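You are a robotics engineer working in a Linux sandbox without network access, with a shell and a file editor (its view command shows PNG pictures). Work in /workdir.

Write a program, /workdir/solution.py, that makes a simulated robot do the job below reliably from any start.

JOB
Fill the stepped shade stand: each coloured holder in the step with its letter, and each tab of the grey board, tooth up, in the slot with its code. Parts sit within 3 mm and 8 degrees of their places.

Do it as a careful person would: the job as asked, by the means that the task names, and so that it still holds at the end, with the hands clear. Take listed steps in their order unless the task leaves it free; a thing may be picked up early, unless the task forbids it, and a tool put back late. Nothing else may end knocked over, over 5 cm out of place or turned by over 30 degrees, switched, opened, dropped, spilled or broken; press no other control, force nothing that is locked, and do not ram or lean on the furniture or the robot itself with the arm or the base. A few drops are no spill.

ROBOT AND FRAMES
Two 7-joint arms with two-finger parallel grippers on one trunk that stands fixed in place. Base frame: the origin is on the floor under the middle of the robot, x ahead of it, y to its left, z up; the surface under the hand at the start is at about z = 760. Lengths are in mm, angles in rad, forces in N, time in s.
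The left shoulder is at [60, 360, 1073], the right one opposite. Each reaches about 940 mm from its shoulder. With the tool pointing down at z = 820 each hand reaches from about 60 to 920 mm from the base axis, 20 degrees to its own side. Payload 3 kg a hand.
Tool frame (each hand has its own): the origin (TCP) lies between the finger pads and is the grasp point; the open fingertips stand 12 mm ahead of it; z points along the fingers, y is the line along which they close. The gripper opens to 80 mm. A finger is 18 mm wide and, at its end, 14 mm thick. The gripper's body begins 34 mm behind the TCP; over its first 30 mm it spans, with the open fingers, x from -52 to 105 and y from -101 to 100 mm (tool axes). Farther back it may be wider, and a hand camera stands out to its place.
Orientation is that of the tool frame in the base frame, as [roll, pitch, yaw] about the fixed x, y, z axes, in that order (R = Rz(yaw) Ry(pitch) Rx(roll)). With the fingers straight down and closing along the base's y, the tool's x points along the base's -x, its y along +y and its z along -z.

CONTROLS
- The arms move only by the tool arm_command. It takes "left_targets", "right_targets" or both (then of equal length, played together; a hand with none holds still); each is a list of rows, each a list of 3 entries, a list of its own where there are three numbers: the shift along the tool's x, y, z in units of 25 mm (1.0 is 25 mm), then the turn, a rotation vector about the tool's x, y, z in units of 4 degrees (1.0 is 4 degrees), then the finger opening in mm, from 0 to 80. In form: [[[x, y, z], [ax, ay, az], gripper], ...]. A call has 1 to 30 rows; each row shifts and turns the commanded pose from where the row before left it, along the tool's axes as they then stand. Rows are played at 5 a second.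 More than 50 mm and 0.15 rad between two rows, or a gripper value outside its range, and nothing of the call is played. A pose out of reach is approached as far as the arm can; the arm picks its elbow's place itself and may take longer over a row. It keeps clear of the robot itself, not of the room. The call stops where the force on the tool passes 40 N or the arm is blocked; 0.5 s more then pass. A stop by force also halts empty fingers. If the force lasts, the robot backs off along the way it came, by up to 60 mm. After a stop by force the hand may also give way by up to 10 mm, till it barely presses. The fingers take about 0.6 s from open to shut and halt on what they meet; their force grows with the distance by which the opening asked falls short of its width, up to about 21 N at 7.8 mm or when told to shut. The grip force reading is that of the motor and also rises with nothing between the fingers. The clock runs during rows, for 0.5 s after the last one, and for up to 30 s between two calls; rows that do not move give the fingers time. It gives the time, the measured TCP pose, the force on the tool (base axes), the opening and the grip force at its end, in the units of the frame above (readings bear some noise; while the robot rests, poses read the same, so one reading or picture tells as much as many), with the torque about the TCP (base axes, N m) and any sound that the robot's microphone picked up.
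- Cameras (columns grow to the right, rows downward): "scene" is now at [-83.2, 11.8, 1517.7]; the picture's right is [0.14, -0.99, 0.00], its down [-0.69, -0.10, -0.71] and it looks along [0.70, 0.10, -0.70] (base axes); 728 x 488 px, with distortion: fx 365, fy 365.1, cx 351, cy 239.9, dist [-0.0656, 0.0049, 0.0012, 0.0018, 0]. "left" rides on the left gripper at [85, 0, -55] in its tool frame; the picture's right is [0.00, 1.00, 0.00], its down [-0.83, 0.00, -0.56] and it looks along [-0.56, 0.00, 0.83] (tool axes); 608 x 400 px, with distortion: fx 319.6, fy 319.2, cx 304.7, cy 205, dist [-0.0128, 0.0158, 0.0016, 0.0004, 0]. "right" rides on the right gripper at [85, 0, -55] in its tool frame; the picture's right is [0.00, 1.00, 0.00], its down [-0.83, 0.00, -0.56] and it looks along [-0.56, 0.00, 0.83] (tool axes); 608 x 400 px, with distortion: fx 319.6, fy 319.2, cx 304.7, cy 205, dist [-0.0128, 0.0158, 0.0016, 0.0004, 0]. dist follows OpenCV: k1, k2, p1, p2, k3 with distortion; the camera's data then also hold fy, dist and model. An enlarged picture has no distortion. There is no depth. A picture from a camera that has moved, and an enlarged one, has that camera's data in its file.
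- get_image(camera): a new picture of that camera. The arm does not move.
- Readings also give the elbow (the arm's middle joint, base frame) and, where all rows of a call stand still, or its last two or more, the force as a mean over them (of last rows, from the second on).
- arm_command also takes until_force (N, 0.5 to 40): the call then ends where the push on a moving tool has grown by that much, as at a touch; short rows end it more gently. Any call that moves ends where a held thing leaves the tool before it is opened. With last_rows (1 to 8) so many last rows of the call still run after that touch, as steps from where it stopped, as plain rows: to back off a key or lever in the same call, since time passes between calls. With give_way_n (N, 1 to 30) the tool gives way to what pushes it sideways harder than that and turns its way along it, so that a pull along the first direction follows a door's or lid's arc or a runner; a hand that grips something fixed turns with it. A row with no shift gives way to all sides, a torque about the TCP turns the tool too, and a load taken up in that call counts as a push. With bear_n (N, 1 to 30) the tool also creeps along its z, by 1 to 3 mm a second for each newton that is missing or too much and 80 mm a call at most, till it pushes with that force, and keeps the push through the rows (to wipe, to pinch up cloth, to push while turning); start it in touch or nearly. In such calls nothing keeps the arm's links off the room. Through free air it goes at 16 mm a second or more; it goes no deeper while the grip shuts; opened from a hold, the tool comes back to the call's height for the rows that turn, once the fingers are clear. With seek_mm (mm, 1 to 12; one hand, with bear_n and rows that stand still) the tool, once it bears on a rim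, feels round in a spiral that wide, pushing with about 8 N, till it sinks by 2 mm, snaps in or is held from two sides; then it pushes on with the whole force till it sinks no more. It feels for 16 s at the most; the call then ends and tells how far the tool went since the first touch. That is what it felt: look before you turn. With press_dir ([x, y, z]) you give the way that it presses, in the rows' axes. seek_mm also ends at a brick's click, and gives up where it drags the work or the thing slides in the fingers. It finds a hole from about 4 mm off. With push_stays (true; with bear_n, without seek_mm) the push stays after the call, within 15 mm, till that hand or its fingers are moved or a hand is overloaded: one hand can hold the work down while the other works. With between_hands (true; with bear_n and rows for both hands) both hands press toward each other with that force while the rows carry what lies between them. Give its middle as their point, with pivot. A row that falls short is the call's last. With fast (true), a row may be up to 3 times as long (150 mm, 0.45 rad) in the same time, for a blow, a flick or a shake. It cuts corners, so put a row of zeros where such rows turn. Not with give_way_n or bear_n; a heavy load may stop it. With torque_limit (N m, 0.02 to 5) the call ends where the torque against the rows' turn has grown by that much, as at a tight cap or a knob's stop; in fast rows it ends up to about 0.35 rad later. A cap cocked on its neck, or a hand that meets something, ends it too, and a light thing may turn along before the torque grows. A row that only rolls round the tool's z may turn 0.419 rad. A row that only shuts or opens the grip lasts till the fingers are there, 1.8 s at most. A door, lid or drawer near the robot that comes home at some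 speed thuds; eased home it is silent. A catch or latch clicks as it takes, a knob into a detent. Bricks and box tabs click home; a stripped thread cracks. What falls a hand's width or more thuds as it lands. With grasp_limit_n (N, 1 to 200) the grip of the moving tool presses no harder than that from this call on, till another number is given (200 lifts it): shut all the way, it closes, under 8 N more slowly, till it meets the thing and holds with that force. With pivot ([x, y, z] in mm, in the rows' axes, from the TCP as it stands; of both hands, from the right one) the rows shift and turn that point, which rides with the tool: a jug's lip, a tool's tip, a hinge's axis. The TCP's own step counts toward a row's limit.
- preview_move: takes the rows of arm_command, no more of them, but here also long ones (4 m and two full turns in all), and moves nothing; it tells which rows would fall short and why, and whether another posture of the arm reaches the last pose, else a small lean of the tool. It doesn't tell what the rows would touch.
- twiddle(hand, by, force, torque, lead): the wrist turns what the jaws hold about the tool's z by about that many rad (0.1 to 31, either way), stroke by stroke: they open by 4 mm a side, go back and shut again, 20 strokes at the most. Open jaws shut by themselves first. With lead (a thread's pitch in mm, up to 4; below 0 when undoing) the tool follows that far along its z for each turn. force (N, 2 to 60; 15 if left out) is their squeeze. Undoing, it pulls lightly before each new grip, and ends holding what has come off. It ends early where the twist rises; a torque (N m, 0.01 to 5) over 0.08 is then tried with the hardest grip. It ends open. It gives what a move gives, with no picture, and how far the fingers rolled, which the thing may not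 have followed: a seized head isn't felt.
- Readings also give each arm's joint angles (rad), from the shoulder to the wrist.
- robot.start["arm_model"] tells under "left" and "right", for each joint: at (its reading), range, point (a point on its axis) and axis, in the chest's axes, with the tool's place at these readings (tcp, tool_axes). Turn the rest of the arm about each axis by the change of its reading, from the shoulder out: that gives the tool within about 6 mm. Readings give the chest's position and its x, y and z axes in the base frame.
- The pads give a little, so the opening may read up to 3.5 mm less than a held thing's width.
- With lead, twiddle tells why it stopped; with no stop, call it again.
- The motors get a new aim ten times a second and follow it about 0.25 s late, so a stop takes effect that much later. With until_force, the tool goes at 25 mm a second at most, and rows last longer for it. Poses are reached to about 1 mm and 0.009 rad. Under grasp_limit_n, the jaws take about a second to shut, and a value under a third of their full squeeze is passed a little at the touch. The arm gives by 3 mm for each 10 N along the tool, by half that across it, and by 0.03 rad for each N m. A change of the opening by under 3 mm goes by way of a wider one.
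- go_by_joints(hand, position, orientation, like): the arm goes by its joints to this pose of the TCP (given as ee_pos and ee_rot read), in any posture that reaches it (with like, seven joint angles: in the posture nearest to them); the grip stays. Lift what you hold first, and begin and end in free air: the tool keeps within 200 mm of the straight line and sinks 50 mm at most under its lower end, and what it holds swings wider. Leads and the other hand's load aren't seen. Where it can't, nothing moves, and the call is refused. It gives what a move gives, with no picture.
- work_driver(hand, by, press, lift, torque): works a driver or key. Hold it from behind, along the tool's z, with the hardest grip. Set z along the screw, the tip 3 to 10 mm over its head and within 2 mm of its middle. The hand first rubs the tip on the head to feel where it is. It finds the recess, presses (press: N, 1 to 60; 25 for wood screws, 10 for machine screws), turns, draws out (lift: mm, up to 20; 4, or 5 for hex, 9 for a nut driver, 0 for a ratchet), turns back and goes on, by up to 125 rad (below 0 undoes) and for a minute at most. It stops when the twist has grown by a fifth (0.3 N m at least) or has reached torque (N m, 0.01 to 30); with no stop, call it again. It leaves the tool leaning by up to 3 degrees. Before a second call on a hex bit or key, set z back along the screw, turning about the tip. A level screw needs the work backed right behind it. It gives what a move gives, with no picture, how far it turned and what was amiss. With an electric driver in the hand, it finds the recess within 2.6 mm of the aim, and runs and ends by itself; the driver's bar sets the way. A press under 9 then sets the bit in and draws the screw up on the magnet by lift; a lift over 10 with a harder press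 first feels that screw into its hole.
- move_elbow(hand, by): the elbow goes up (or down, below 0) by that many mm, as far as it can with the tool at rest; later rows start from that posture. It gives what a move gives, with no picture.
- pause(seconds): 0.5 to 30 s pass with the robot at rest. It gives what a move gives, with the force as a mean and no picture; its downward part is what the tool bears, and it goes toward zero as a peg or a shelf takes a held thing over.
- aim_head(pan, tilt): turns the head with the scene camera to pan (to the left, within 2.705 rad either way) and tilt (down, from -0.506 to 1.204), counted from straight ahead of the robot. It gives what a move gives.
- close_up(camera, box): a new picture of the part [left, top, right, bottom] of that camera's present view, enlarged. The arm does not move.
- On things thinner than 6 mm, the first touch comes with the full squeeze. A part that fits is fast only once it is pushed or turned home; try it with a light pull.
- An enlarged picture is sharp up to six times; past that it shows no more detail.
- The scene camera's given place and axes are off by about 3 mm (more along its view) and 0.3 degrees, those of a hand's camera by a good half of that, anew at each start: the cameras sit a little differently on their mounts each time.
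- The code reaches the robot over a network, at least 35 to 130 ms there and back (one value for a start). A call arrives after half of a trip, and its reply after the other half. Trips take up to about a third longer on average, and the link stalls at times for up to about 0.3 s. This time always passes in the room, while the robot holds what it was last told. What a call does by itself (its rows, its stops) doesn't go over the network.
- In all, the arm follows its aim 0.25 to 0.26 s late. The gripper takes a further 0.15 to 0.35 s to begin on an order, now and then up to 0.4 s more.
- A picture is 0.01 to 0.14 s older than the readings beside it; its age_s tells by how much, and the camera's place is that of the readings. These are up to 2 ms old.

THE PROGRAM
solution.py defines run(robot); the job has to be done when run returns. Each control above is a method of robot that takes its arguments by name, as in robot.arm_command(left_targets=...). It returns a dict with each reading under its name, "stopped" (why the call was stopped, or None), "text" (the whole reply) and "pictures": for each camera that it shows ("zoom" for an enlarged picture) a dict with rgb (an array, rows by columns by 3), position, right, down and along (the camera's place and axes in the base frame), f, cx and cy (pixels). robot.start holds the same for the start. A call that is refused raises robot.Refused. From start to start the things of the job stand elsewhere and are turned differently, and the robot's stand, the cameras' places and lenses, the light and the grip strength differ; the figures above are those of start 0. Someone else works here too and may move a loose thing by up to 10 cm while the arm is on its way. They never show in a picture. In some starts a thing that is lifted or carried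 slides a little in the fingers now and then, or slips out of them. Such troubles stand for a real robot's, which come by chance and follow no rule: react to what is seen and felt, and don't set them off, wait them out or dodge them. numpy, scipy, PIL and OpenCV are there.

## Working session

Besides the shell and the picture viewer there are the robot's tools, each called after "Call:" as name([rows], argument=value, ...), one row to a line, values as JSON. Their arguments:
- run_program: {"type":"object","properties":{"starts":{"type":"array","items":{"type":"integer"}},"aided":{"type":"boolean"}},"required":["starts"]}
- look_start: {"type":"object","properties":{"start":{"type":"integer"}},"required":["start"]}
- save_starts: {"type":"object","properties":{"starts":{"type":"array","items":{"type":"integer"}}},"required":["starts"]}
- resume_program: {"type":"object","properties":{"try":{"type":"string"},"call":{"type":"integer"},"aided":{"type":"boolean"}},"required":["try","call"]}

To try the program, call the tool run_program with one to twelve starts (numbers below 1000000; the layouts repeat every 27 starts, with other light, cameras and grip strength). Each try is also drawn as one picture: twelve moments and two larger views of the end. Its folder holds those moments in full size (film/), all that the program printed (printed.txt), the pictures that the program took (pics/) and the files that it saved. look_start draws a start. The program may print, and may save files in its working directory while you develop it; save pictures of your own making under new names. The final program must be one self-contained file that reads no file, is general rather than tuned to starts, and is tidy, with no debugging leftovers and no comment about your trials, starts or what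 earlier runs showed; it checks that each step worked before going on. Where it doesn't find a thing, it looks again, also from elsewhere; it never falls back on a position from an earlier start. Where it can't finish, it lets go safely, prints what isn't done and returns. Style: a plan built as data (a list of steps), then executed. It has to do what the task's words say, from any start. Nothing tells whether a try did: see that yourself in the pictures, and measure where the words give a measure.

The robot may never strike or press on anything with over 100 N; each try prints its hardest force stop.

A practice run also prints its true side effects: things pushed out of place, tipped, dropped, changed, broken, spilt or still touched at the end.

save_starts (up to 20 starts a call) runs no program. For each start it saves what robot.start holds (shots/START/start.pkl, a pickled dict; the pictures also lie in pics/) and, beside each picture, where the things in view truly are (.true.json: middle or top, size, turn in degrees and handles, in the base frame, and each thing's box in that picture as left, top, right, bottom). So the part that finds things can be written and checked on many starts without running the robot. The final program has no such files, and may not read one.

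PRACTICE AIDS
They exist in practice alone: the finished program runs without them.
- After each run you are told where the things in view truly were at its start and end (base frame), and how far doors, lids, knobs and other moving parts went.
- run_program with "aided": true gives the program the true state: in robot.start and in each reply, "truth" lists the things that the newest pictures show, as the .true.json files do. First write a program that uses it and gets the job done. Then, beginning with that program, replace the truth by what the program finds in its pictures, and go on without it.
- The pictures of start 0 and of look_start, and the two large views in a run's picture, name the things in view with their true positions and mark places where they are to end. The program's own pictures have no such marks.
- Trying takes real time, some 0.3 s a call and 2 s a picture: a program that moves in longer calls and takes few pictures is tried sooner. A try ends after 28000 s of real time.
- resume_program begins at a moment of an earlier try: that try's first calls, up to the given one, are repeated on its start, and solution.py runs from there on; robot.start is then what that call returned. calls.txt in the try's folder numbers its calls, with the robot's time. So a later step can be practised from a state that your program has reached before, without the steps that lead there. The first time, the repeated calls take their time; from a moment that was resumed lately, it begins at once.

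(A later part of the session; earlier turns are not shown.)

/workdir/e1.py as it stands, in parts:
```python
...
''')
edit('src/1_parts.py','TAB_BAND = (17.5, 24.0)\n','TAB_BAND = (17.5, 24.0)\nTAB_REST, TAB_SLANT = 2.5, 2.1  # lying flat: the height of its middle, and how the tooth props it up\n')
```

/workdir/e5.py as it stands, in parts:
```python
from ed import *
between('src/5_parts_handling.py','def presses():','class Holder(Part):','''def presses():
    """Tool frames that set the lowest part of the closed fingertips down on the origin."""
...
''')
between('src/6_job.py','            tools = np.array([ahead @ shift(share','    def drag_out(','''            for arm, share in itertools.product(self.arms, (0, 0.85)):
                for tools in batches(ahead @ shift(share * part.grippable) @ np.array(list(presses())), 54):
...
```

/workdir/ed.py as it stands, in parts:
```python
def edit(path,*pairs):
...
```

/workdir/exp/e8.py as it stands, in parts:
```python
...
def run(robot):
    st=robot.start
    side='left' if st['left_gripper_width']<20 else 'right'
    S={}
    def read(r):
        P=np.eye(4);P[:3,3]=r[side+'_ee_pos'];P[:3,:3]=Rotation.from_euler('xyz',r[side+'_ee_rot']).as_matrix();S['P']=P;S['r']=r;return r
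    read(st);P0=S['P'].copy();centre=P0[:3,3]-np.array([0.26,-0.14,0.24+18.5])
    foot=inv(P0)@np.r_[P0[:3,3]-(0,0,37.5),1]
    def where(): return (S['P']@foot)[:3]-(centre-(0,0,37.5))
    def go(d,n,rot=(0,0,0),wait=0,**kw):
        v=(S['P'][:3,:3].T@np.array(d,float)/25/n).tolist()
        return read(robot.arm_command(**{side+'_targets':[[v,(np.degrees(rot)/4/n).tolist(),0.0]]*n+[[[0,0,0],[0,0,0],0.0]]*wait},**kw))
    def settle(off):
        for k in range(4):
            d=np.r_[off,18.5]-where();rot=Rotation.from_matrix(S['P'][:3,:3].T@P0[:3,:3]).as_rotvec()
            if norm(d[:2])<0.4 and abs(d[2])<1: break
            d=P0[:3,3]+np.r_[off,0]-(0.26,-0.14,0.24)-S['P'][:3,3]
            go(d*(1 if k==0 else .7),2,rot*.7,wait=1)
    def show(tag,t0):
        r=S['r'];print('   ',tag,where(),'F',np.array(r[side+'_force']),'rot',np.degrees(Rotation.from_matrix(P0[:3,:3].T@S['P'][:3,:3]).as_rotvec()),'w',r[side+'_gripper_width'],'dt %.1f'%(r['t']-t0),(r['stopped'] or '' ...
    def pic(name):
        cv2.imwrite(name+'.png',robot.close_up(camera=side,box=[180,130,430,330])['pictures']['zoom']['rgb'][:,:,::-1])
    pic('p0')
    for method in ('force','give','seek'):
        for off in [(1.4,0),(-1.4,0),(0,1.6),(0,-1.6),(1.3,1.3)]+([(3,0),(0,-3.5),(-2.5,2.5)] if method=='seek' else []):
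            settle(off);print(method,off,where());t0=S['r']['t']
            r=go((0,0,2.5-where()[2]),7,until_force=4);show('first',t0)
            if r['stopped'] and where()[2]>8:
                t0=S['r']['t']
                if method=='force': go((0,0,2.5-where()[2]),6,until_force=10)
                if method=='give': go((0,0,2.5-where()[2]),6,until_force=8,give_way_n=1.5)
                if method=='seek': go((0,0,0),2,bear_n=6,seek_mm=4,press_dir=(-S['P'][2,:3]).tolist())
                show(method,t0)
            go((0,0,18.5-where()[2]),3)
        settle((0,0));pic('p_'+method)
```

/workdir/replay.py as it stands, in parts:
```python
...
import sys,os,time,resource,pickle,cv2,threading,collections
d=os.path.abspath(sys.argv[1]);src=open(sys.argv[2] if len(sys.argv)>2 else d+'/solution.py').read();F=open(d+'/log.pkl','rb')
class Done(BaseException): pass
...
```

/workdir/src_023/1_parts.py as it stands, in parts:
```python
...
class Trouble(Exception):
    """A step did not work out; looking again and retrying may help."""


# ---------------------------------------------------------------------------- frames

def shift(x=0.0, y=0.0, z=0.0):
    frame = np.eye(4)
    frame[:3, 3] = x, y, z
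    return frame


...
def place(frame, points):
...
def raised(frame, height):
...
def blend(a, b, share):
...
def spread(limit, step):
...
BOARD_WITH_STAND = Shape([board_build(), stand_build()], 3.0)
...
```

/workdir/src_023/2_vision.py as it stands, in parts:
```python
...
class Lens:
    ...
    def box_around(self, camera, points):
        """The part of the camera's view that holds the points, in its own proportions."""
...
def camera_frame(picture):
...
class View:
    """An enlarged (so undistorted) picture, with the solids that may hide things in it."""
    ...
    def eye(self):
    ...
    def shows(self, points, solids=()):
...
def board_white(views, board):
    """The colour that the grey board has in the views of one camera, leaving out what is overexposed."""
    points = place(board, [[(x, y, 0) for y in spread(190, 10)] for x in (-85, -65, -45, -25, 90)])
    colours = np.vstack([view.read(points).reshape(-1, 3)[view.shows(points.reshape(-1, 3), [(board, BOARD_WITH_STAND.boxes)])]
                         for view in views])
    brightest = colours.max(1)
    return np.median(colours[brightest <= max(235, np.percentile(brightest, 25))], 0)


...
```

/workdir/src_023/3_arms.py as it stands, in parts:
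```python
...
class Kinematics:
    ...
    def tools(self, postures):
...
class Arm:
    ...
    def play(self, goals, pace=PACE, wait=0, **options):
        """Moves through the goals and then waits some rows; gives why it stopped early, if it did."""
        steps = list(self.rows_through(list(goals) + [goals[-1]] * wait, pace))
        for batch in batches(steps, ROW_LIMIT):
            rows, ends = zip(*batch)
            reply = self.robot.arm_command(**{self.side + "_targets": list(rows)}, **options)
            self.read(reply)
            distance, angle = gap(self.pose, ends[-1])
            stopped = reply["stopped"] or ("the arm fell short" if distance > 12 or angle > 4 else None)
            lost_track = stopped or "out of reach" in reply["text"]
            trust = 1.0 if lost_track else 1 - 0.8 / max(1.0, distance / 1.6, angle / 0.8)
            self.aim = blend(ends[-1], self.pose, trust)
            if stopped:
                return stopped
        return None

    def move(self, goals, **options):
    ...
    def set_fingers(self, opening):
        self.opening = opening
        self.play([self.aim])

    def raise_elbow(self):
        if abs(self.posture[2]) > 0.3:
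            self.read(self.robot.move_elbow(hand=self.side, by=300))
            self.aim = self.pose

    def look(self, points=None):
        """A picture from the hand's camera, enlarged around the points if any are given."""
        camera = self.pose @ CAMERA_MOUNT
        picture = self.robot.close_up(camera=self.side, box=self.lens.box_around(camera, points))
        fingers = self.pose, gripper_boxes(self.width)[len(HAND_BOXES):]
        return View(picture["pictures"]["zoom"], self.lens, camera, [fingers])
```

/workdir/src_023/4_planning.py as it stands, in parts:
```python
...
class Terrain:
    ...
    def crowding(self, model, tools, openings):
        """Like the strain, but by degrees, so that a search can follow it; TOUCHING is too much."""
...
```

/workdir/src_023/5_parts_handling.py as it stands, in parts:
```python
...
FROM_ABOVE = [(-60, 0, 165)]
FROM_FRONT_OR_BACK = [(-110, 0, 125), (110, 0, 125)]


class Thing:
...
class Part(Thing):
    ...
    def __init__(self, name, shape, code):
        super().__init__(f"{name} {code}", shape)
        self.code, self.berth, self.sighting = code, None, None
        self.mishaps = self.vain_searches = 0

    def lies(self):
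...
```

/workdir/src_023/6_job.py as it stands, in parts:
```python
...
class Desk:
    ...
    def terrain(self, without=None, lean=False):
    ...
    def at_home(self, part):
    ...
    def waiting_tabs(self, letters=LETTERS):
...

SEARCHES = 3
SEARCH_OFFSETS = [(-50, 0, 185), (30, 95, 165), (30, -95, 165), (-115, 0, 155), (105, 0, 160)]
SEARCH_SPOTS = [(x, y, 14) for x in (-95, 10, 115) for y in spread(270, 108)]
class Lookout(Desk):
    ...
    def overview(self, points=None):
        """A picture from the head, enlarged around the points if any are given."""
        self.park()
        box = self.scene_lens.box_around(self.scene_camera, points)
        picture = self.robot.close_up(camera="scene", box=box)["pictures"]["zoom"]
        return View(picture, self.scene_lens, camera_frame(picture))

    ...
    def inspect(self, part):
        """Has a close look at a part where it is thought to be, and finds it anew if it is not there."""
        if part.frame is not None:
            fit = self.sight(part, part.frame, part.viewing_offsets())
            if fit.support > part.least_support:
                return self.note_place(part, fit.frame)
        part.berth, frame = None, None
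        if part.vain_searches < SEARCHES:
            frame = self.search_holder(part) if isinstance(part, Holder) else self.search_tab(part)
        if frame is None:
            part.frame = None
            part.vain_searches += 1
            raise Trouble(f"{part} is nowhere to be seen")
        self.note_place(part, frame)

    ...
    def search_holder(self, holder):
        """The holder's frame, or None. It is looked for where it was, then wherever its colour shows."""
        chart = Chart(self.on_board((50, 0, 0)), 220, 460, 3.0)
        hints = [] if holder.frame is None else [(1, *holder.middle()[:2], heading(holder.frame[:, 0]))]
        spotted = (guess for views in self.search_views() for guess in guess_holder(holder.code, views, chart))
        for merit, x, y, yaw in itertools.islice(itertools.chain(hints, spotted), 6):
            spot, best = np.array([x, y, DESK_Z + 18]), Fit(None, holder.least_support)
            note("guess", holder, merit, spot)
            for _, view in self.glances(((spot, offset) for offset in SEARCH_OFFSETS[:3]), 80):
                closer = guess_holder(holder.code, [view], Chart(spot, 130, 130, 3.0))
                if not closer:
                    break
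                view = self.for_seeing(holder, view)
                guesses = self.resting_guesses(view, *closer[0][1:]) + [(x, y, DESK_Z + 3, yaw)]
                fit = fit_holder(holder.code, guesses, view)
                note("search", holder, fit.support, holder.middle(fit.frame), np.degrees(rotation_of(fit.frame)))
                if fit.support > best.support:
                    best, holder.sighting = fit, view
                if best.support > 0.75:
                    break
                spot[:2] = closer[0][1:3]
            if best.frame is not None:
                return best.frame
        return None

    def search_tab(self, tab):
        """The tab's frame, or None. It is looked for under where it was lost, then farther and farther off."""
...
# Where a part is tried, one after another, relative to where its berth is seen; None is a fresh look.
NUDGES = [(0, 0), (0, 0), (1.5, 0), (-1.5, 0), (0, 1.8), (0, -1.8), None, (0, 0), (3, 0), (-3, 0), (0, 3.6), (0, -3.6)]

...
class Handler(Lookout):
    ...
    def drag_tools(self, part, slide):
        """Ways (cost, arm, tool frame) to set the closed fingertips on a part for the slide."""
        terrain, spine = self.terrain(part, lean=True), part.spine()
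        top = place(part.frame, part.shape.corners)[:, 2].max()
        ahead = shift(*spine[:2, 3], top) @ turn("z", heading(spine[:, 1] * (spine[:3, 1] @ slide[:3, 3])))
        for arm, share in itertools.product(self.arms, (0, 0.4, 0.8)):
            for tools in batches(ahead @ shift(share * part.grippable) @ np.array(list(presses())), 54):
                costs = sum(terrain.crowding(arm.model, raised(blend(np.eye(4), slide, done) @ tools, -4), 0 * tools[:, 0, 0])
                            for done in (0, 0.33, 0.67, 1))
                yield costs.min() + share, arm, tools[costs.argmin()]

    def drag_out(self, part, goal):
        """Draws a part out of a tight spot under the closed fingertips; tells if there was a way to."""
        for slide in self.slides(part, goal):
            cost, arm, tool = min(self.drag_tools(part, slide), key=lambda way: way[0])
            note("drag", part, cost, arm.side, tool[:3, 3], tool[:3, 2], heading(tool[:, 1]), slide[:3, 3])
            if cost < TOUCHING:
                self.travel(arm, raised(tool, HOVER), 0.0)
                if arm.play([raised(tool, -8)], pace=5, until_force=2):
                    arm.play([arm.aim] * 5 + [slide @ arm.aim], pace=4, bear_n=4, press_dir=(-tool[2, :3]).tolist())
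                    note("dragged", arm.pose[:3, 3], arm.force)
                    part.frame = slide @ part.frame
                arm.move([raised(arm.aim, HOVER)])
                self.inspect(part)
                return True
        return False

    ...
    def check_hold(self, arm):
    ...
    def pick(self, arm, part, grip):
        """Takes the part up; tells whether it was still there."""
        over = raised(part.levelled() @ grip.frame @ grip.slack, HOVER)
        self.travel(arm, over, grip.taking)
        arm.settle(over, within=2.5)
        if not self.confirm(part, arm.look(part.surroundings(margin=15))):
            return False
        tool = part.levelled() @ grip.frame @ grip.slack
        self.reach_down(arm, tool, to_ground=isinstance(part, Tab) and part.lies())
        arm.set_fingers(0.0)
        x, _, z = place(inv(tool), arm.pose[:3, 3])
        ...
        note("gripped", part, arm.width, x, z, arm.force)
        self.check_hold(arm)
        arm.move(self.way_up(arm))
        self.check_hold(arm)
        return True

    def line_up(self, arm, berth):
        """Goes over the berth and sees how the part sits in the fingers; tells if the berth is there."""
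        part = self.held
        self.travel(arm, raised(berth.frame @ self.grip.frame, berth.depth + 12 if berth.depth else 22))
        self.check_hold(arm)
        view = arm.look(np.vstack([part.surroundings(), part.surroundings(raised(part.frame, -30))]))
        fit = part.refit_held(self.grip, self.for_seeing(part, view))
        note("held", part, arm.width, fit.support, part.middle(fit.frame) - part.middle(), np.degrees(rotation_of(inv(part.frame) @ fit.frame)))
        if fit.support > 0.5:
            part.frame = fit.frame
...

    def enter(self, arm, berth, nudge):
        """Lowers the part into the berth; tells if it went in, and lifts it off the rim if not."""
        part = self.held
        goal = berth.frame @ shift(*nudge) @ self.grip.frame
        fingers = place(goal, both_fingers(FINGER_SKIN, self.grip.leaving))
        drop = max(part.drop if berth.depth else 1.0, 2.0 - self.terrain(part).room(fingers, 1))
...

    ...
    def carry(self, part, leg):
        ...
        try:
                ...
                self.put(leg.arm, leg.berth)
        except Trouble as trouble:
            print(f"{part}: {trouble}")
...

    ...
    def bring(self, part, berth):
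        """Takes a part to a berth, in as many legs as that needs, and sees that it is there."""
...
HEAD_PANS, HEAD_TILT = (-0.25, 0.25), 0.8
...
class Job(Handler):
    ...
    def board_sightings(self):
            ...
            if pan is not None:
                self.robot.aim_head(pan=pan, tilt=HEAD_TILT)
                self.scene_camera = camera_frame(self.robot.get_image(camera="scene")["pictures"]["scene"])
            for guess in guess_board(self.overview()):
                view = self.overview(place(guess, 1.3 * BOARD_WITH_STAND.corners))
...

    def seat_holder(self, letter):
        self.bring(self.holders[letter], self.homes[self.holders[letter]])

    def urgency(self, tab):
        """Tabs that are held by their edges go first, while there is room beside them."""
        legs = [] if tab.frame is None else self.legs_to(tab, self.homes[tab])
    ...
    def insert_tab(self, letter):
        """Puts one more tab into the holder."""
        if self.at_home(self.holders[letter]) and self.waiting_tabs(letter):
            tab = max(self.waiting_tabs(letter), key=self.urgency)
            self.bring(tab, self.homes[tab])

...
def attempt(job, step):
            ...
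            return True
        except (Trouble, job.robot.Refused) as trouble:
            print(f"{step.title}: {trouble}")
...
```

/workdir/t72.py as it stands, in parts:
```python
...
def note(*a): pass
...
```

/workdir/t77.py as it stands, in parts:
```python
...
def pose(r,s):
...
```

View /workdir/v/a.png

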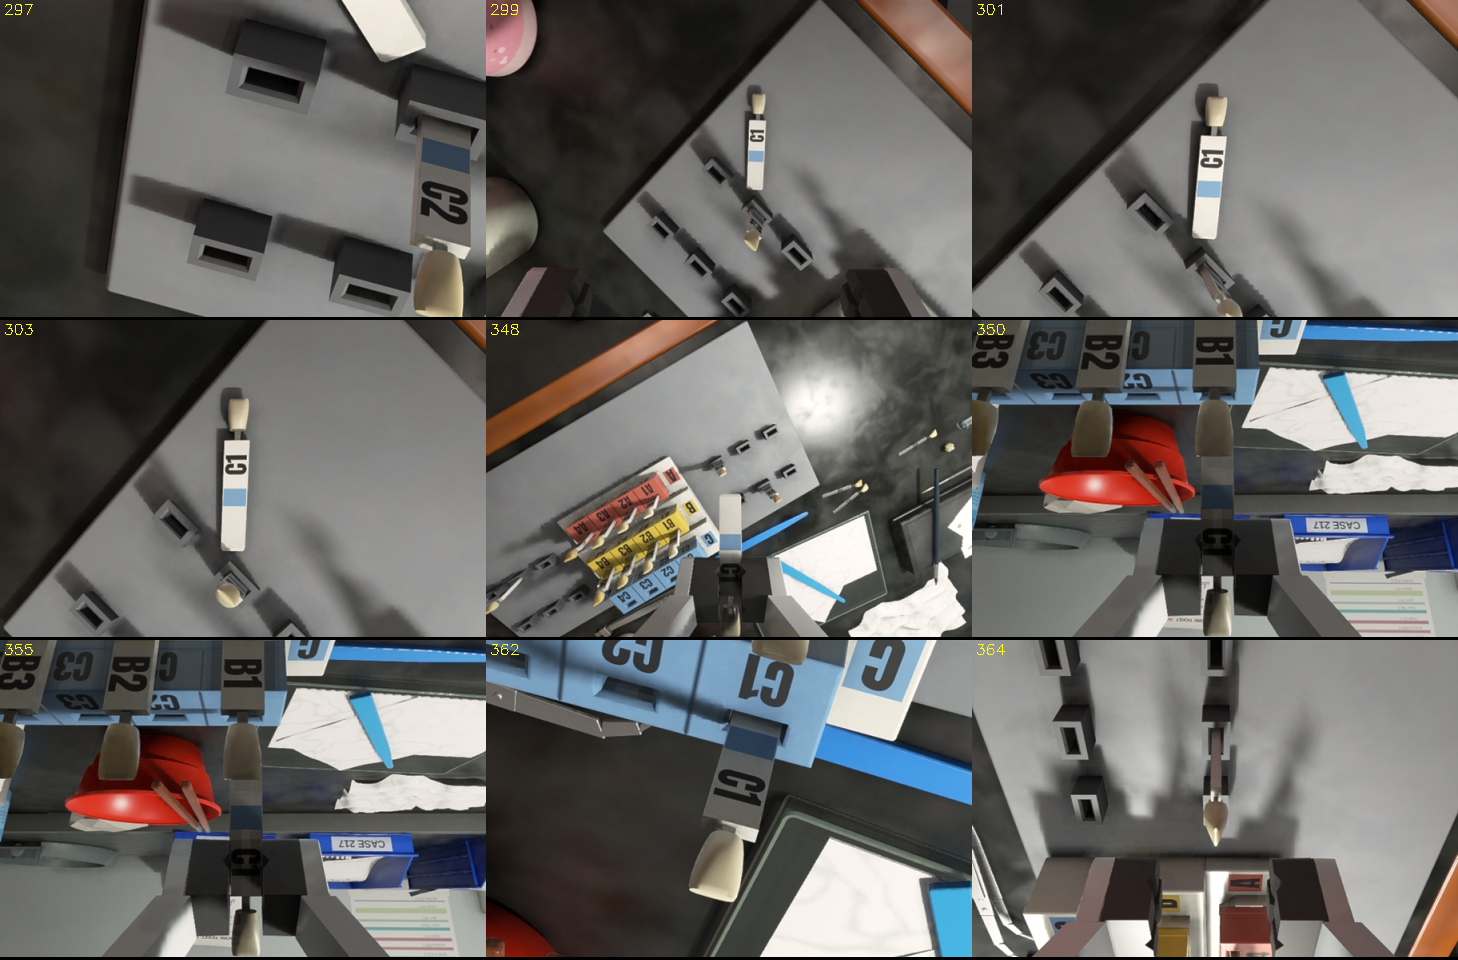

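```bash
cd /workdir; grep -E "^\[(10[0-9]|11[0-9]|12[0-9]) " runs/022_start272/notes.txt | grep -E "leg|settled|entered|held" | cut -c1-150; grep -E "^\[(10[0-9]|11[0-9]|12[0-9]|13[01]) " runs/020_start168/notes.txt | grep -E "leg|settled|entered|held|TROU|carrier" | cut -c1-150
```

```text
[100 t195.1] leg holder A left [0.0, 0.0, 28.0] [0.0, -0.0, -1.0] 24.0 [-6.0, 0.0, 10.0]
[109 t212.6] held holder A 23.8 0.86 [0.26, 0.46, 0.62] [0.41, 0.0, -0.03]
[112 t216.2] settled 3.99 [-0.12, -0.46, 0.57]
[113 t217.4] entered False [-0.12, -0.26, 4.17] [-0.4, 0.6, -1.3] 23.8
[117 t225.0] leg holder B left [0.0, -20.0, 28.0] [0.0, -0.0, -1.0] 24.0 [32.0, 0.0, 21.0]
[126 t243.9] held holder B 23.8 0.84 [0.24, 0.02, 0.05] [0.08, 0.7, -0.47]
[103 t221.8] leg holder A right [0.0, -33.32, 23.26] [-0.0, -0.29, -0.96] 24.0 [-52.0, -135.0, 0.0]
[113 t277.7] held holder A 23.9 0.62 [1.27, -1.26, 10.7] [12.75, -0.73, -0.04]
[116 t281.6] settled 1.0 [0.16, 0.46, 0.04]
[117 t282.8] entered True [-0.04, 0.36, 13.74] [0.2, -0.1, 0.6] 23.9
[121 t290.6] leg holder A right [0.0, -20.0, 28.0] [0.0, 0.0, -1.0] 24.0 [-6.0, 0.0, 10.0]
[128 t307.6] held holder A 23.7 0.94 [-0.13, -1.5, -0.64] [-4.02, -0.09, 0.01]
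[128 t307.6] carrier the stand 0.78 [-0.06, 0.18, 0.03] -0.16
[129 t309.8] settled 4.38 [0.03, -0.09, -0.42]
[130 t311.0] entered False [0.09, -0.29, 4.28] [-0.2, -0.4, -1.1] 23.7
```

```bash
cd /workdir; python3 - <<'E'
s=open('exp/e8.py').read()
s=s.replace("[0.26,-0.14,0.24+18.5]","[-0.12,-0.46,0.57+10.5]").replace("(0.26,-0.14,0.24)","(-0.12,-0.46,0.57)").replace("18.5","10.5").replace("37.5","28").replace("<20 else","<40 else")
s=s.replace("('force','give','seek')","('seek',)").replace("[(1.4,0),(-1.4,0),(0,1.6),(0,-1.6),(1.3,1.3)]+([(3,0),(0,-3.5),(-2.5,2.5)] if method=='seek' else [])","[(2.5,0),(-3.5,0),(0,3.5),(3,-3),(-4.5,2),(0,6)]")
s=s.replace("2.5-where()[2]),7","3.5-where()[2]),4").replace("where()[2]>8","where()[2]>4.5").replace("[180,130,430,330]","[100,50,508,318]")
open('exp/e9.py','w').write(s);open('solution.py','w').write(s)
E
```

```text
(no output)
```

Call:
resume_program(try="022_start272", call=112)

```text
start 272: the program ran to its end; ended at 308 s after 40 calls; force stops 0; side effects: sg holder a is still touched; picture: runs/025_start272/film.png
truly, at the start (base frame, mm): sample tab middle [698.0, 152.0, 794.0], turned -90.0 degrees; sample tab middle [750.0, 186.0, 794.0], turned -90.0 degrees; sample tab middle [698.0, -98.0, 794.0], turned -90.0 degrees; sample tab middle [750.0, -132.0, 794.0], turned -90.0 degrees; tab holder middle [619.0, -159.0, 778.0], turned -105.0 degrees; sample tab middle [698.0, -166.0, 794.0], turned -90.0 degrees; sample tab middle [750.0, 118.0, 794.0], turned -90.0 degrees; sample tab middle [750.0, -166.0, 794.0], turned -90.0 degrees; sample tab middle [698.0, 186.0, 794.0], turned -90.0 degrees; tab holder middle [645.0, 235.0, 776.0], turned 74.0 degrees; sample tab middle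 [750.0, -98.0, 794.0], turned -90.0 degrees; sample tab middle [698.0, -132.0, 794.0], turned -90.0 degrees; sample tab middle [698.0, 118.0, 794.0], turned -90.0 degrees; sample tab middle [750.0, 152.0, 794.0], turned -90.0 degrees; tab holder middle [595.0, 44.0, 778.0], turned -94.0 degrees; pink flask lid middle [738.0, -343.0, 975.0], turned -90.0 degrees
truly, at the end (base frame, mm): sample tab middle [698.0, 152.0, 794.0], turned -90.0 degrees; sample tab middle [750.0, 186.0, 794.0], turned -90.0 degrees; sample tab middle [698.0, -98.0, 794.0], turned -90.0 degrees; sample tab middle [750.0, -132.0, 794.0], turned -90.0 degrees; tab holder middle [685.0, 10.0, 797.0], turned -90.0 degrees; sample tab middle [698.0, -166.0, 794.0], turned -90.0 degrees; sample tab middle [750.0, 118.0, 794.0], turned -90.0 degrees; sample tab middle [750.0, -166.0, 794.0], turned -90.0 degrees; sample tab middle [698.0, 186.0, 794.0], turned -90.0 degrees; tab holder middle [646.0, 235.0, 776.0], turned 74.0 degrees; sample tab middle [750.0, -98.0, 794.0], turned -90.0 degrees; sample tab middle [698.0, -132.0, 794.0], turned -90.0 degrees; sample tab middle [698.0, 118.0, 794.0], turned -90.0 degrees; sample tab middle [750.0, 152.0, 794.0], turned -90.0 degrees; tab holder middle [595.0, 44.0, 778.0], turned -94.0 degrees; shade board middle [690.0, 10.0, 769.0], turned -90.0 degrees
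truly, parts that move: lamp head turns from 0 (shut) to 35 (open) degrees: -0 at the start, -0 to -0 on the way, -0 at the end; lamp button slides from 0 (shut) to 3 (open) mm: -0 at the start, -0 to -0 on the way, -0 at the end; powder jar lid turns from 0 (shut) to 170 (open) degrees: 128 at the start, 128 to 128 on the way, 128 at the end
 [ 2.15 -0.3  10.57]
    first [2.28 0.04 7.37] F [-0.9  0.   0.8] rot [0. 0. 0.] w 23.9 dt 1.5 stopped in row 4 (left hand): the force on the tool changed by as much as was asked; the c | 
    seek [-4.93 -0.22  1.28] F [-3.1  0.9  0. ] rot [-1.2  -0.52  0.8 ] w 23.9 dt 7.8 stopped in row 2 (left hand): it sank and bears again, or is held from two sides; the comm | stopped in row 2 (left hand): it sank and bears again, or is held from two sides; the commanded pose is now the measured one
seek (-3.5, 0) [-3.37 -0.02 10.68]
    first [-4.09 -0.47  4.78] F [-3.2  1.   0.1] rot [-1.09 -0.41  1.03] w 23.9 dt 1.9 stopped in row 4 (left hand): the force on the tool changed by as much as was asked; the c | 
    seek [-4.5   0.07  1.49] F [-0.1  0.6  1.7] rot [-2.29 -0.53  0.91] w 23.9 dt 4.3 stopped in row 2 (left hand): it sank and bears again, or is held from two sides; the comm | stopped in row 2 (left hand): it sank and bears again, or is held from two sides; the commanded pose is now the measured one
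seek (0, 3.5) [ 0.34  4.04 10.67]
    first [-0.26  3.78  7.37] F [-0.3  0.8  1.1] rot [-0.12 -0.11 -0.11] w 23.9 dt 1.6 stopped in row 4 (left hand): the force on the tool changed by as much as was asked; the c | 
    seek [-4.87  0.63  1.27] F [0.4 1.1 1. ] rot [-0.92 -0.01  1.2 ] w 23.9 dt 9.9 stopped in row 2 (left hand): it sank and bears again, or is held from two sides; the comm | stopped in row 2 (left hand): it sank and bears again, or is held from two sides; the commanded pose is now the measured one
seek (3, -3) [ 2.6  -2.72 10.27]
    first [ 3.1  -2.92  7.17] F [-0.5 -1.1  0.1] rot [ 0.17 -0.11  0.23] w 23.9 dt 1.6 stopped in row 4 (left hand): the force on the tool changed by as much as was asked; the c | 
    seek [ 0.18 -2.17  7.27] F [-0.5 -1.6  5.4] rot [-0.39  0.    3.32] w 23.9 dt 17.2  | head pan, tilt: [0.024, 0.764]
seek (-4.5, 2) [-4.67  2.14 10.87]
    first [-4.82  1.34  4.97] F [ 1.2 -1.1  1. ] rot [-0.41 -0.    0.17] w 23.9 dt 1.3  | 
seek (0, 6) [-0.7   5.24 10.27]
    first [0.6  5.14 7.07] F [1.7 0.  0.2] rot [0.17 0.   0.11] w 23.9 dt 1.5 stopped in row 4 (left hand): the force on the tool changed by as much as was asked; the c | 
    seek [-4.13  0.39  2.67] F [-1.3  0.   1.6] rot [-0.58  0.11  0.92] w 23.9 dt 12.5 stopped in row 2 (left hand): it sank and bears again, or is held from two sides; the comm | stopped in row 2 (left hand): it sank and bears again, or is held from two sides; the commanded pose is now the measured one
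```

```bash
cd /workdir; python3 - <<'E'
from ed import *
edit('src/3_arms.py',
'''        self.opening = opening
        self.play([self.aim])
''','''        self.opening = opening
        if self.play([self.aim]):
            self.play([self.aim])

    def bear_down(self, goals, force, **options):
        """Moves through the goals while pressing straight down."""
        self.play(goals, bear_n=force, press_dir=(-self.aim[2, :3]).tolist(), **options)
        self.aim = self.pose
''')
edit('src/6_job.py',
'''arm.play([arm.aim] * 5 + [slide @ arm.aim], pace=4, bear_n=4, press_dir=(-tool[2, :3]).tolist())''',
'''arm.bear_down([arm.aim] * 5 + [slide @ arm.aim], 4, pace=4)''',
'''NUDGES = [(0, 0), (0, 0), (1.5, 0), (-1.5, 0), (0, 1.8), (0, -1.8), None, (0, 0), (3, 0), (-3, 0), (0, 3.6), (0, -3.6)]''',
'''NUDGES = [(0, 0), (0, 0), None, (0, 0), (2.5, 0), (-2.5, 0), (0, 3), (0, -3)]''',
'''        self.check_hold(arm)
        if stopped and berth.depth and (arm.pose - goal)[2, 3] > max(drop + 1, berth.depth - part.safe_entry):
            arm.move([raised(arm.aim, 8)])
            return False
        return True
''','''        self.check_hold(arm)
        if not (stopped and berth.depth):
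            return True
        deep_enough = goal[2, 3] + max(drop + 1, berth.depth - part.safe_entry)
        if arm.pose[2, 3] > deep_enough and isinstance(part, Tab):
            arm.bear_down([arm.aim] * 2, 6, seek_mm=4)
            note("sought", (arm.pose @ inv(self.grip.frame) - berth.frame)[:3, 3], arm.force, arm.width)
            self.check_hold(arm)
        if arm.pose[2, 3] > deep_enough:
            arm.move([raised(arm.aim, 8)])
            return False
        return True
''',
'''        """Lowers the part into the berth; tells if it went in, and lifts it off the rim if not."""''',
'''        """Lowers the part into the berth; tells if it went in, and lifts it off the rim if not.

        A tab that meets the rim feels round for the hole first.
        """''',
'''        part = self.held
        for nudge in NUDGES:
            if nudge is None''','''        part, as_taken = self.held, self.grip
        for nudge in NUDGES:
            self.grip = as_taken
            if nudge is None''')
E
awk 'length>120 && !/^ *note\(/ {print FILENAME": "FNR": "length}' src/*.py
```

```text
src/2_vision.py: 377: 127
src/6_job.py: 448: 126
```

```bash
cd /workdir; python3 - <<'E'
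from ed import *
edit('src/1_parts.py',
'''    """A step did not work out; looking again and retrying may help."""
''','''    """A step did not work out; looking again and retrying may help."""


def ask(robot, control, **arguments):
    """The reply of one of the robot's controls."""
    try:
        return getattr(robot, control)(**arguments)
    except robot.Refused as refusal:
        raise Trouble(f"{control} was refused: {refusal}") from refusal
''')
edit('src/3_arms.py',
'''self.robot.arm_command(**{self.side + "_targets": list(rows)}, **options)''','''ask(self.robot, "arm_command", **{self.side + "_targets": list(rows)}, **options)''',
'''self.robot.move_elbow(hand=self.side, by=300)''','''ask(self.robot, "move_elbow", hand=self.side, by=300)''',
'''        picture = self.robot.close_up(camera=self.side, box=self.lens.box_around(camera, points))
''','''        reply = ask(self.robot, "close_up", camera=self.side, box=self.lens.box_around(camera, points))
''','''View(picture["pictures"]["zoom"], self.lens''','''View(reply["pictures"]["zoom"], self.lens''')
edit('src/2_vision.py',
'''    colours = np.vstack([view.read(points).reshape(-1, 3)[view.shows(points.reshape(-1, 3), [(board, BOARD_WITH_STAND.boxes)])]
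                         for view in views])
''','''    points, solids = points.reshape(1, -1, 3), [(board, BOARD_WITH_STAND.boxes)]
    colours = np.vstack([view.read(points)[0, view.shows(points[0], solids)] for view in views])
''','''    points = place(board, [[(x, y, 0) for y in spread(190, 10)] for x in (-85, -65, -45, -25, 90)])
    points, solids = points.reshape(1, -1, 3), [(board, BOARD_WITH_STAND.boxes)]
''','''    points = place(board, [[(x, y, 0) for y in spread(190, 10) for x in (-85, -65, -45, -25, 90)]])
    solids = [(board, BOARD_WITH_STAND.boxes)]
''')
edit('src/5_parts_handling.py',
'''        self.mishaps = self.vain_searches = 0
''','''        self.mishaps = 0

    def given_up(self):
        return self.mishaps >= MISHAP_LIMIT
''','''FROM_FRONT_OR_BACK = [(-110, 0, 125), (110, 0, 125)]
''','''FROM_FRONT_OR_BACK = [(-110, 0, 125), (110, 0, 125)]
MISHAP_LIMIT, VAIN_SEARCH = 12, 4  # a vain search counts as this many mishaps
''')
edit('src/6_job.py',
'SEARCHES = 3\n','',
'''self.robot.close_up(camera="scene", box=box)''','''ask(self.robot, "close_up", camera="scene", box=box)''',
'''        part.berth, frame = None, None
        if part.vain_searches < SEARCHES:
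            frame = self.search_holder(part) if isinstance(part, Holder) else self.search_tab(part)
        if frame is None:
            part.frame = None
            part.vain_searches += 1
''','''        part.berth = None
        frame = self.search_holder(part) if isinstance(part, Holder) else self.search_tab(part)
        if frame is None:
            part.frame = None
            part.mishaps += VAIN_SEARCH
''',
'''                self.robot.aim_head(pan=pan, tilt=HEAD_TILT)
                self.scene_camera = camera_frame(self.robot.get_image(camera="scene")["pictures"]["scene"])
''','''                ask(self.robot, "aim_head", pan=pan, tilt=HEAD_TILT)
                self.scene_camera = camera_frame(ask(self.robot, "get_image", camera="scene")["pictures"]["scene"])
''',
'''                costs = sum(terrain.crowding(arm.model, raised(blend(np.eye(4), slide, done) @ tools, -4), 0 * tools[:, 0, 0])
                            for done in (0, 0.33, 0.67, 1))
''','''                stages = [raised(blend(np.eye(4), slide, done) @ tools, -4) for done in (0, 0.33, 0.67, 1)]
                costs = sum(terrain.crowding(arm.model, stage, np.zeros(len(stage))) for stage in stages)
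''',
'''    def seat_holder(self, letter):
        self.bring(self.holders[letter], self.homes[self.holders[letter]])
''','''    def seat_holder(self, letter):
        holder = self.holders[letter]
        if not holder.given_up():
            self.bring(holder, self.homes[holder])
''',
'''        if self.at_home(self.holders[letter]) and self.waiting_tabs(letter):
            tab = max(self.waiting_tabs(letter), key=self.urgency)
''','''        tabs = [tab for tab in self.waiting_tabs(letter) if not tab.given_up()]
        if tabs and self.at_home(self.holders[letter]):
            tab = max(tabs, key=self.urgency)
''',
'''        except (Trouble, job.robot.Refused) as trouble:''','''        except Trouble as trouble:''')
E
cat dev.py | head -50; python3 build.py final; python3 -m pyflakes solution.py 2>&1 | head; python3 - <<'E'
import ast,re,collections
src=open('/workdir/solution.py').read();t=ast.parse(src)
names=collections.Counter(re.findall(r'[A-Za-z_]\w*',src))
defs=[n.name for n in ast.walk(t) if isinstance(n,(ast.FunctionDef,ast.ClassDef))]
defs+=[x.id for n in ast.walk(t) if isinstance(n,ast.Assign) for tg in n.targets for x in ast.walk(tg) if isinstance(x,ast.Name)]
defs+=[x.attr for n in ast.walk(t) if isinstance(n,ast.Assign) for tg in n.targets for x in ast.walk(tg) if isinstance(x,ast.Attribute)]
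defs+=[a.asname or a.name for n in ast.walk(t) if isinstance(n,(ast.Import,ast.ImportFrom)) for a in n.names]
print([d for d in set(defs) if names[d]<2])
# unused locals
for f in ast.walk(t):
    if isinstance(f,ast.FunctionDef):
        st={x.id for x in ast.walk(f) if isinstance(x,ast.Name) and isinstance(x.ctx,ast.Store)}|{a.arg for a in f.args.args}
        ld={x.id for x in ast.walk(f) if isinstance(x,ast.Name) and isinstance(x.ctx,ast.Load)}
        u=st-ld-{'_','self'}
        if u: print(f.name,u)
print([ (i+1,len(l)) for i,l in enumerate(src.splitlines()) if len(l)>120])
E
```

```text
# ---- development wrapper
import pickle as _pk, time as _tm
class _Spy:
    def __init__(s, robot):
        s._r = robot; s.Refused = robot.Refused; s.start = dict(robot.start); s.n = 0; s.t = s.start.get('t'); s.truth = s.start.get('truth')
        if 'arm_model' not in s.start or 'left' not in s.start.get('pictures', {}):
            base = _pk.loads(_BASE)
            for k in base:
                if k == 'pictures' or k not in s.start: s.start[k] = base[k]
        s.f = open('log.pkl', 'wb'); s._keep('start', {}, s.start)
    def _keep(s, name, kw, r):
        r = dict(r)
        if r.get('pictures'):
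            r['pictures'] = {k: dict(p, rgb=cv2.imencode('.png', p['rgb'])[1]) for k, p in r['pictures'].items()}
        _pk.dump((name, kw, r), s.f); s.f.flush()
    def __getattr__(s, name):
        def call(**kw):
            s.n += 1
            try:
                r = getattr(s._r, name)(**kw)
            except s.Refused as e:
                s._keep(name, kw, {'refused': str(e)}); raise
            s._keep(name, kw, r); s.t = r.get('t', s.t); s.reply = r
            return r
        return call
_run = run
_DEV = None
def note(*a):
    line = ' '.join(str(np.round(np.asarray(x, float), 2).tolist()) if isinstance(x, (np.ndarray, float, np.floating)) else str(x) for x in a)
    with open('notes.txt', 'a') as f: f.write(f'[{_DEV.n} t{_DEV.t}] {line}\n')
def run(robot):
    global _DEV
    _DEV = _Spy(robot)
    t = _tm.process_time(); w = _tm.time()
    try:
        _run(_DEV)
    finally:
        note('END cpu', _tm.process_time() - t, 'wall', _tm.time() - w)
2282 lines
python3.13: No module named pyflakes
['__str__', 'run']
search_holder {'merit'}
[]
```

```bash
cd /workdir; python3 - <<'E'
from ed import *
edit('src/6_job.py','for merit, x, y, yaw in itertools.islice','for _, x, y, yaw in itertools.islice','note("guess", holder, merit, spot)','note("guess", holder, spot)')
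E
python3 build.py dev; python3 -c "
exec(open('solution.py').read()); print('ok')"
```

```text
2356 lines
ok
```

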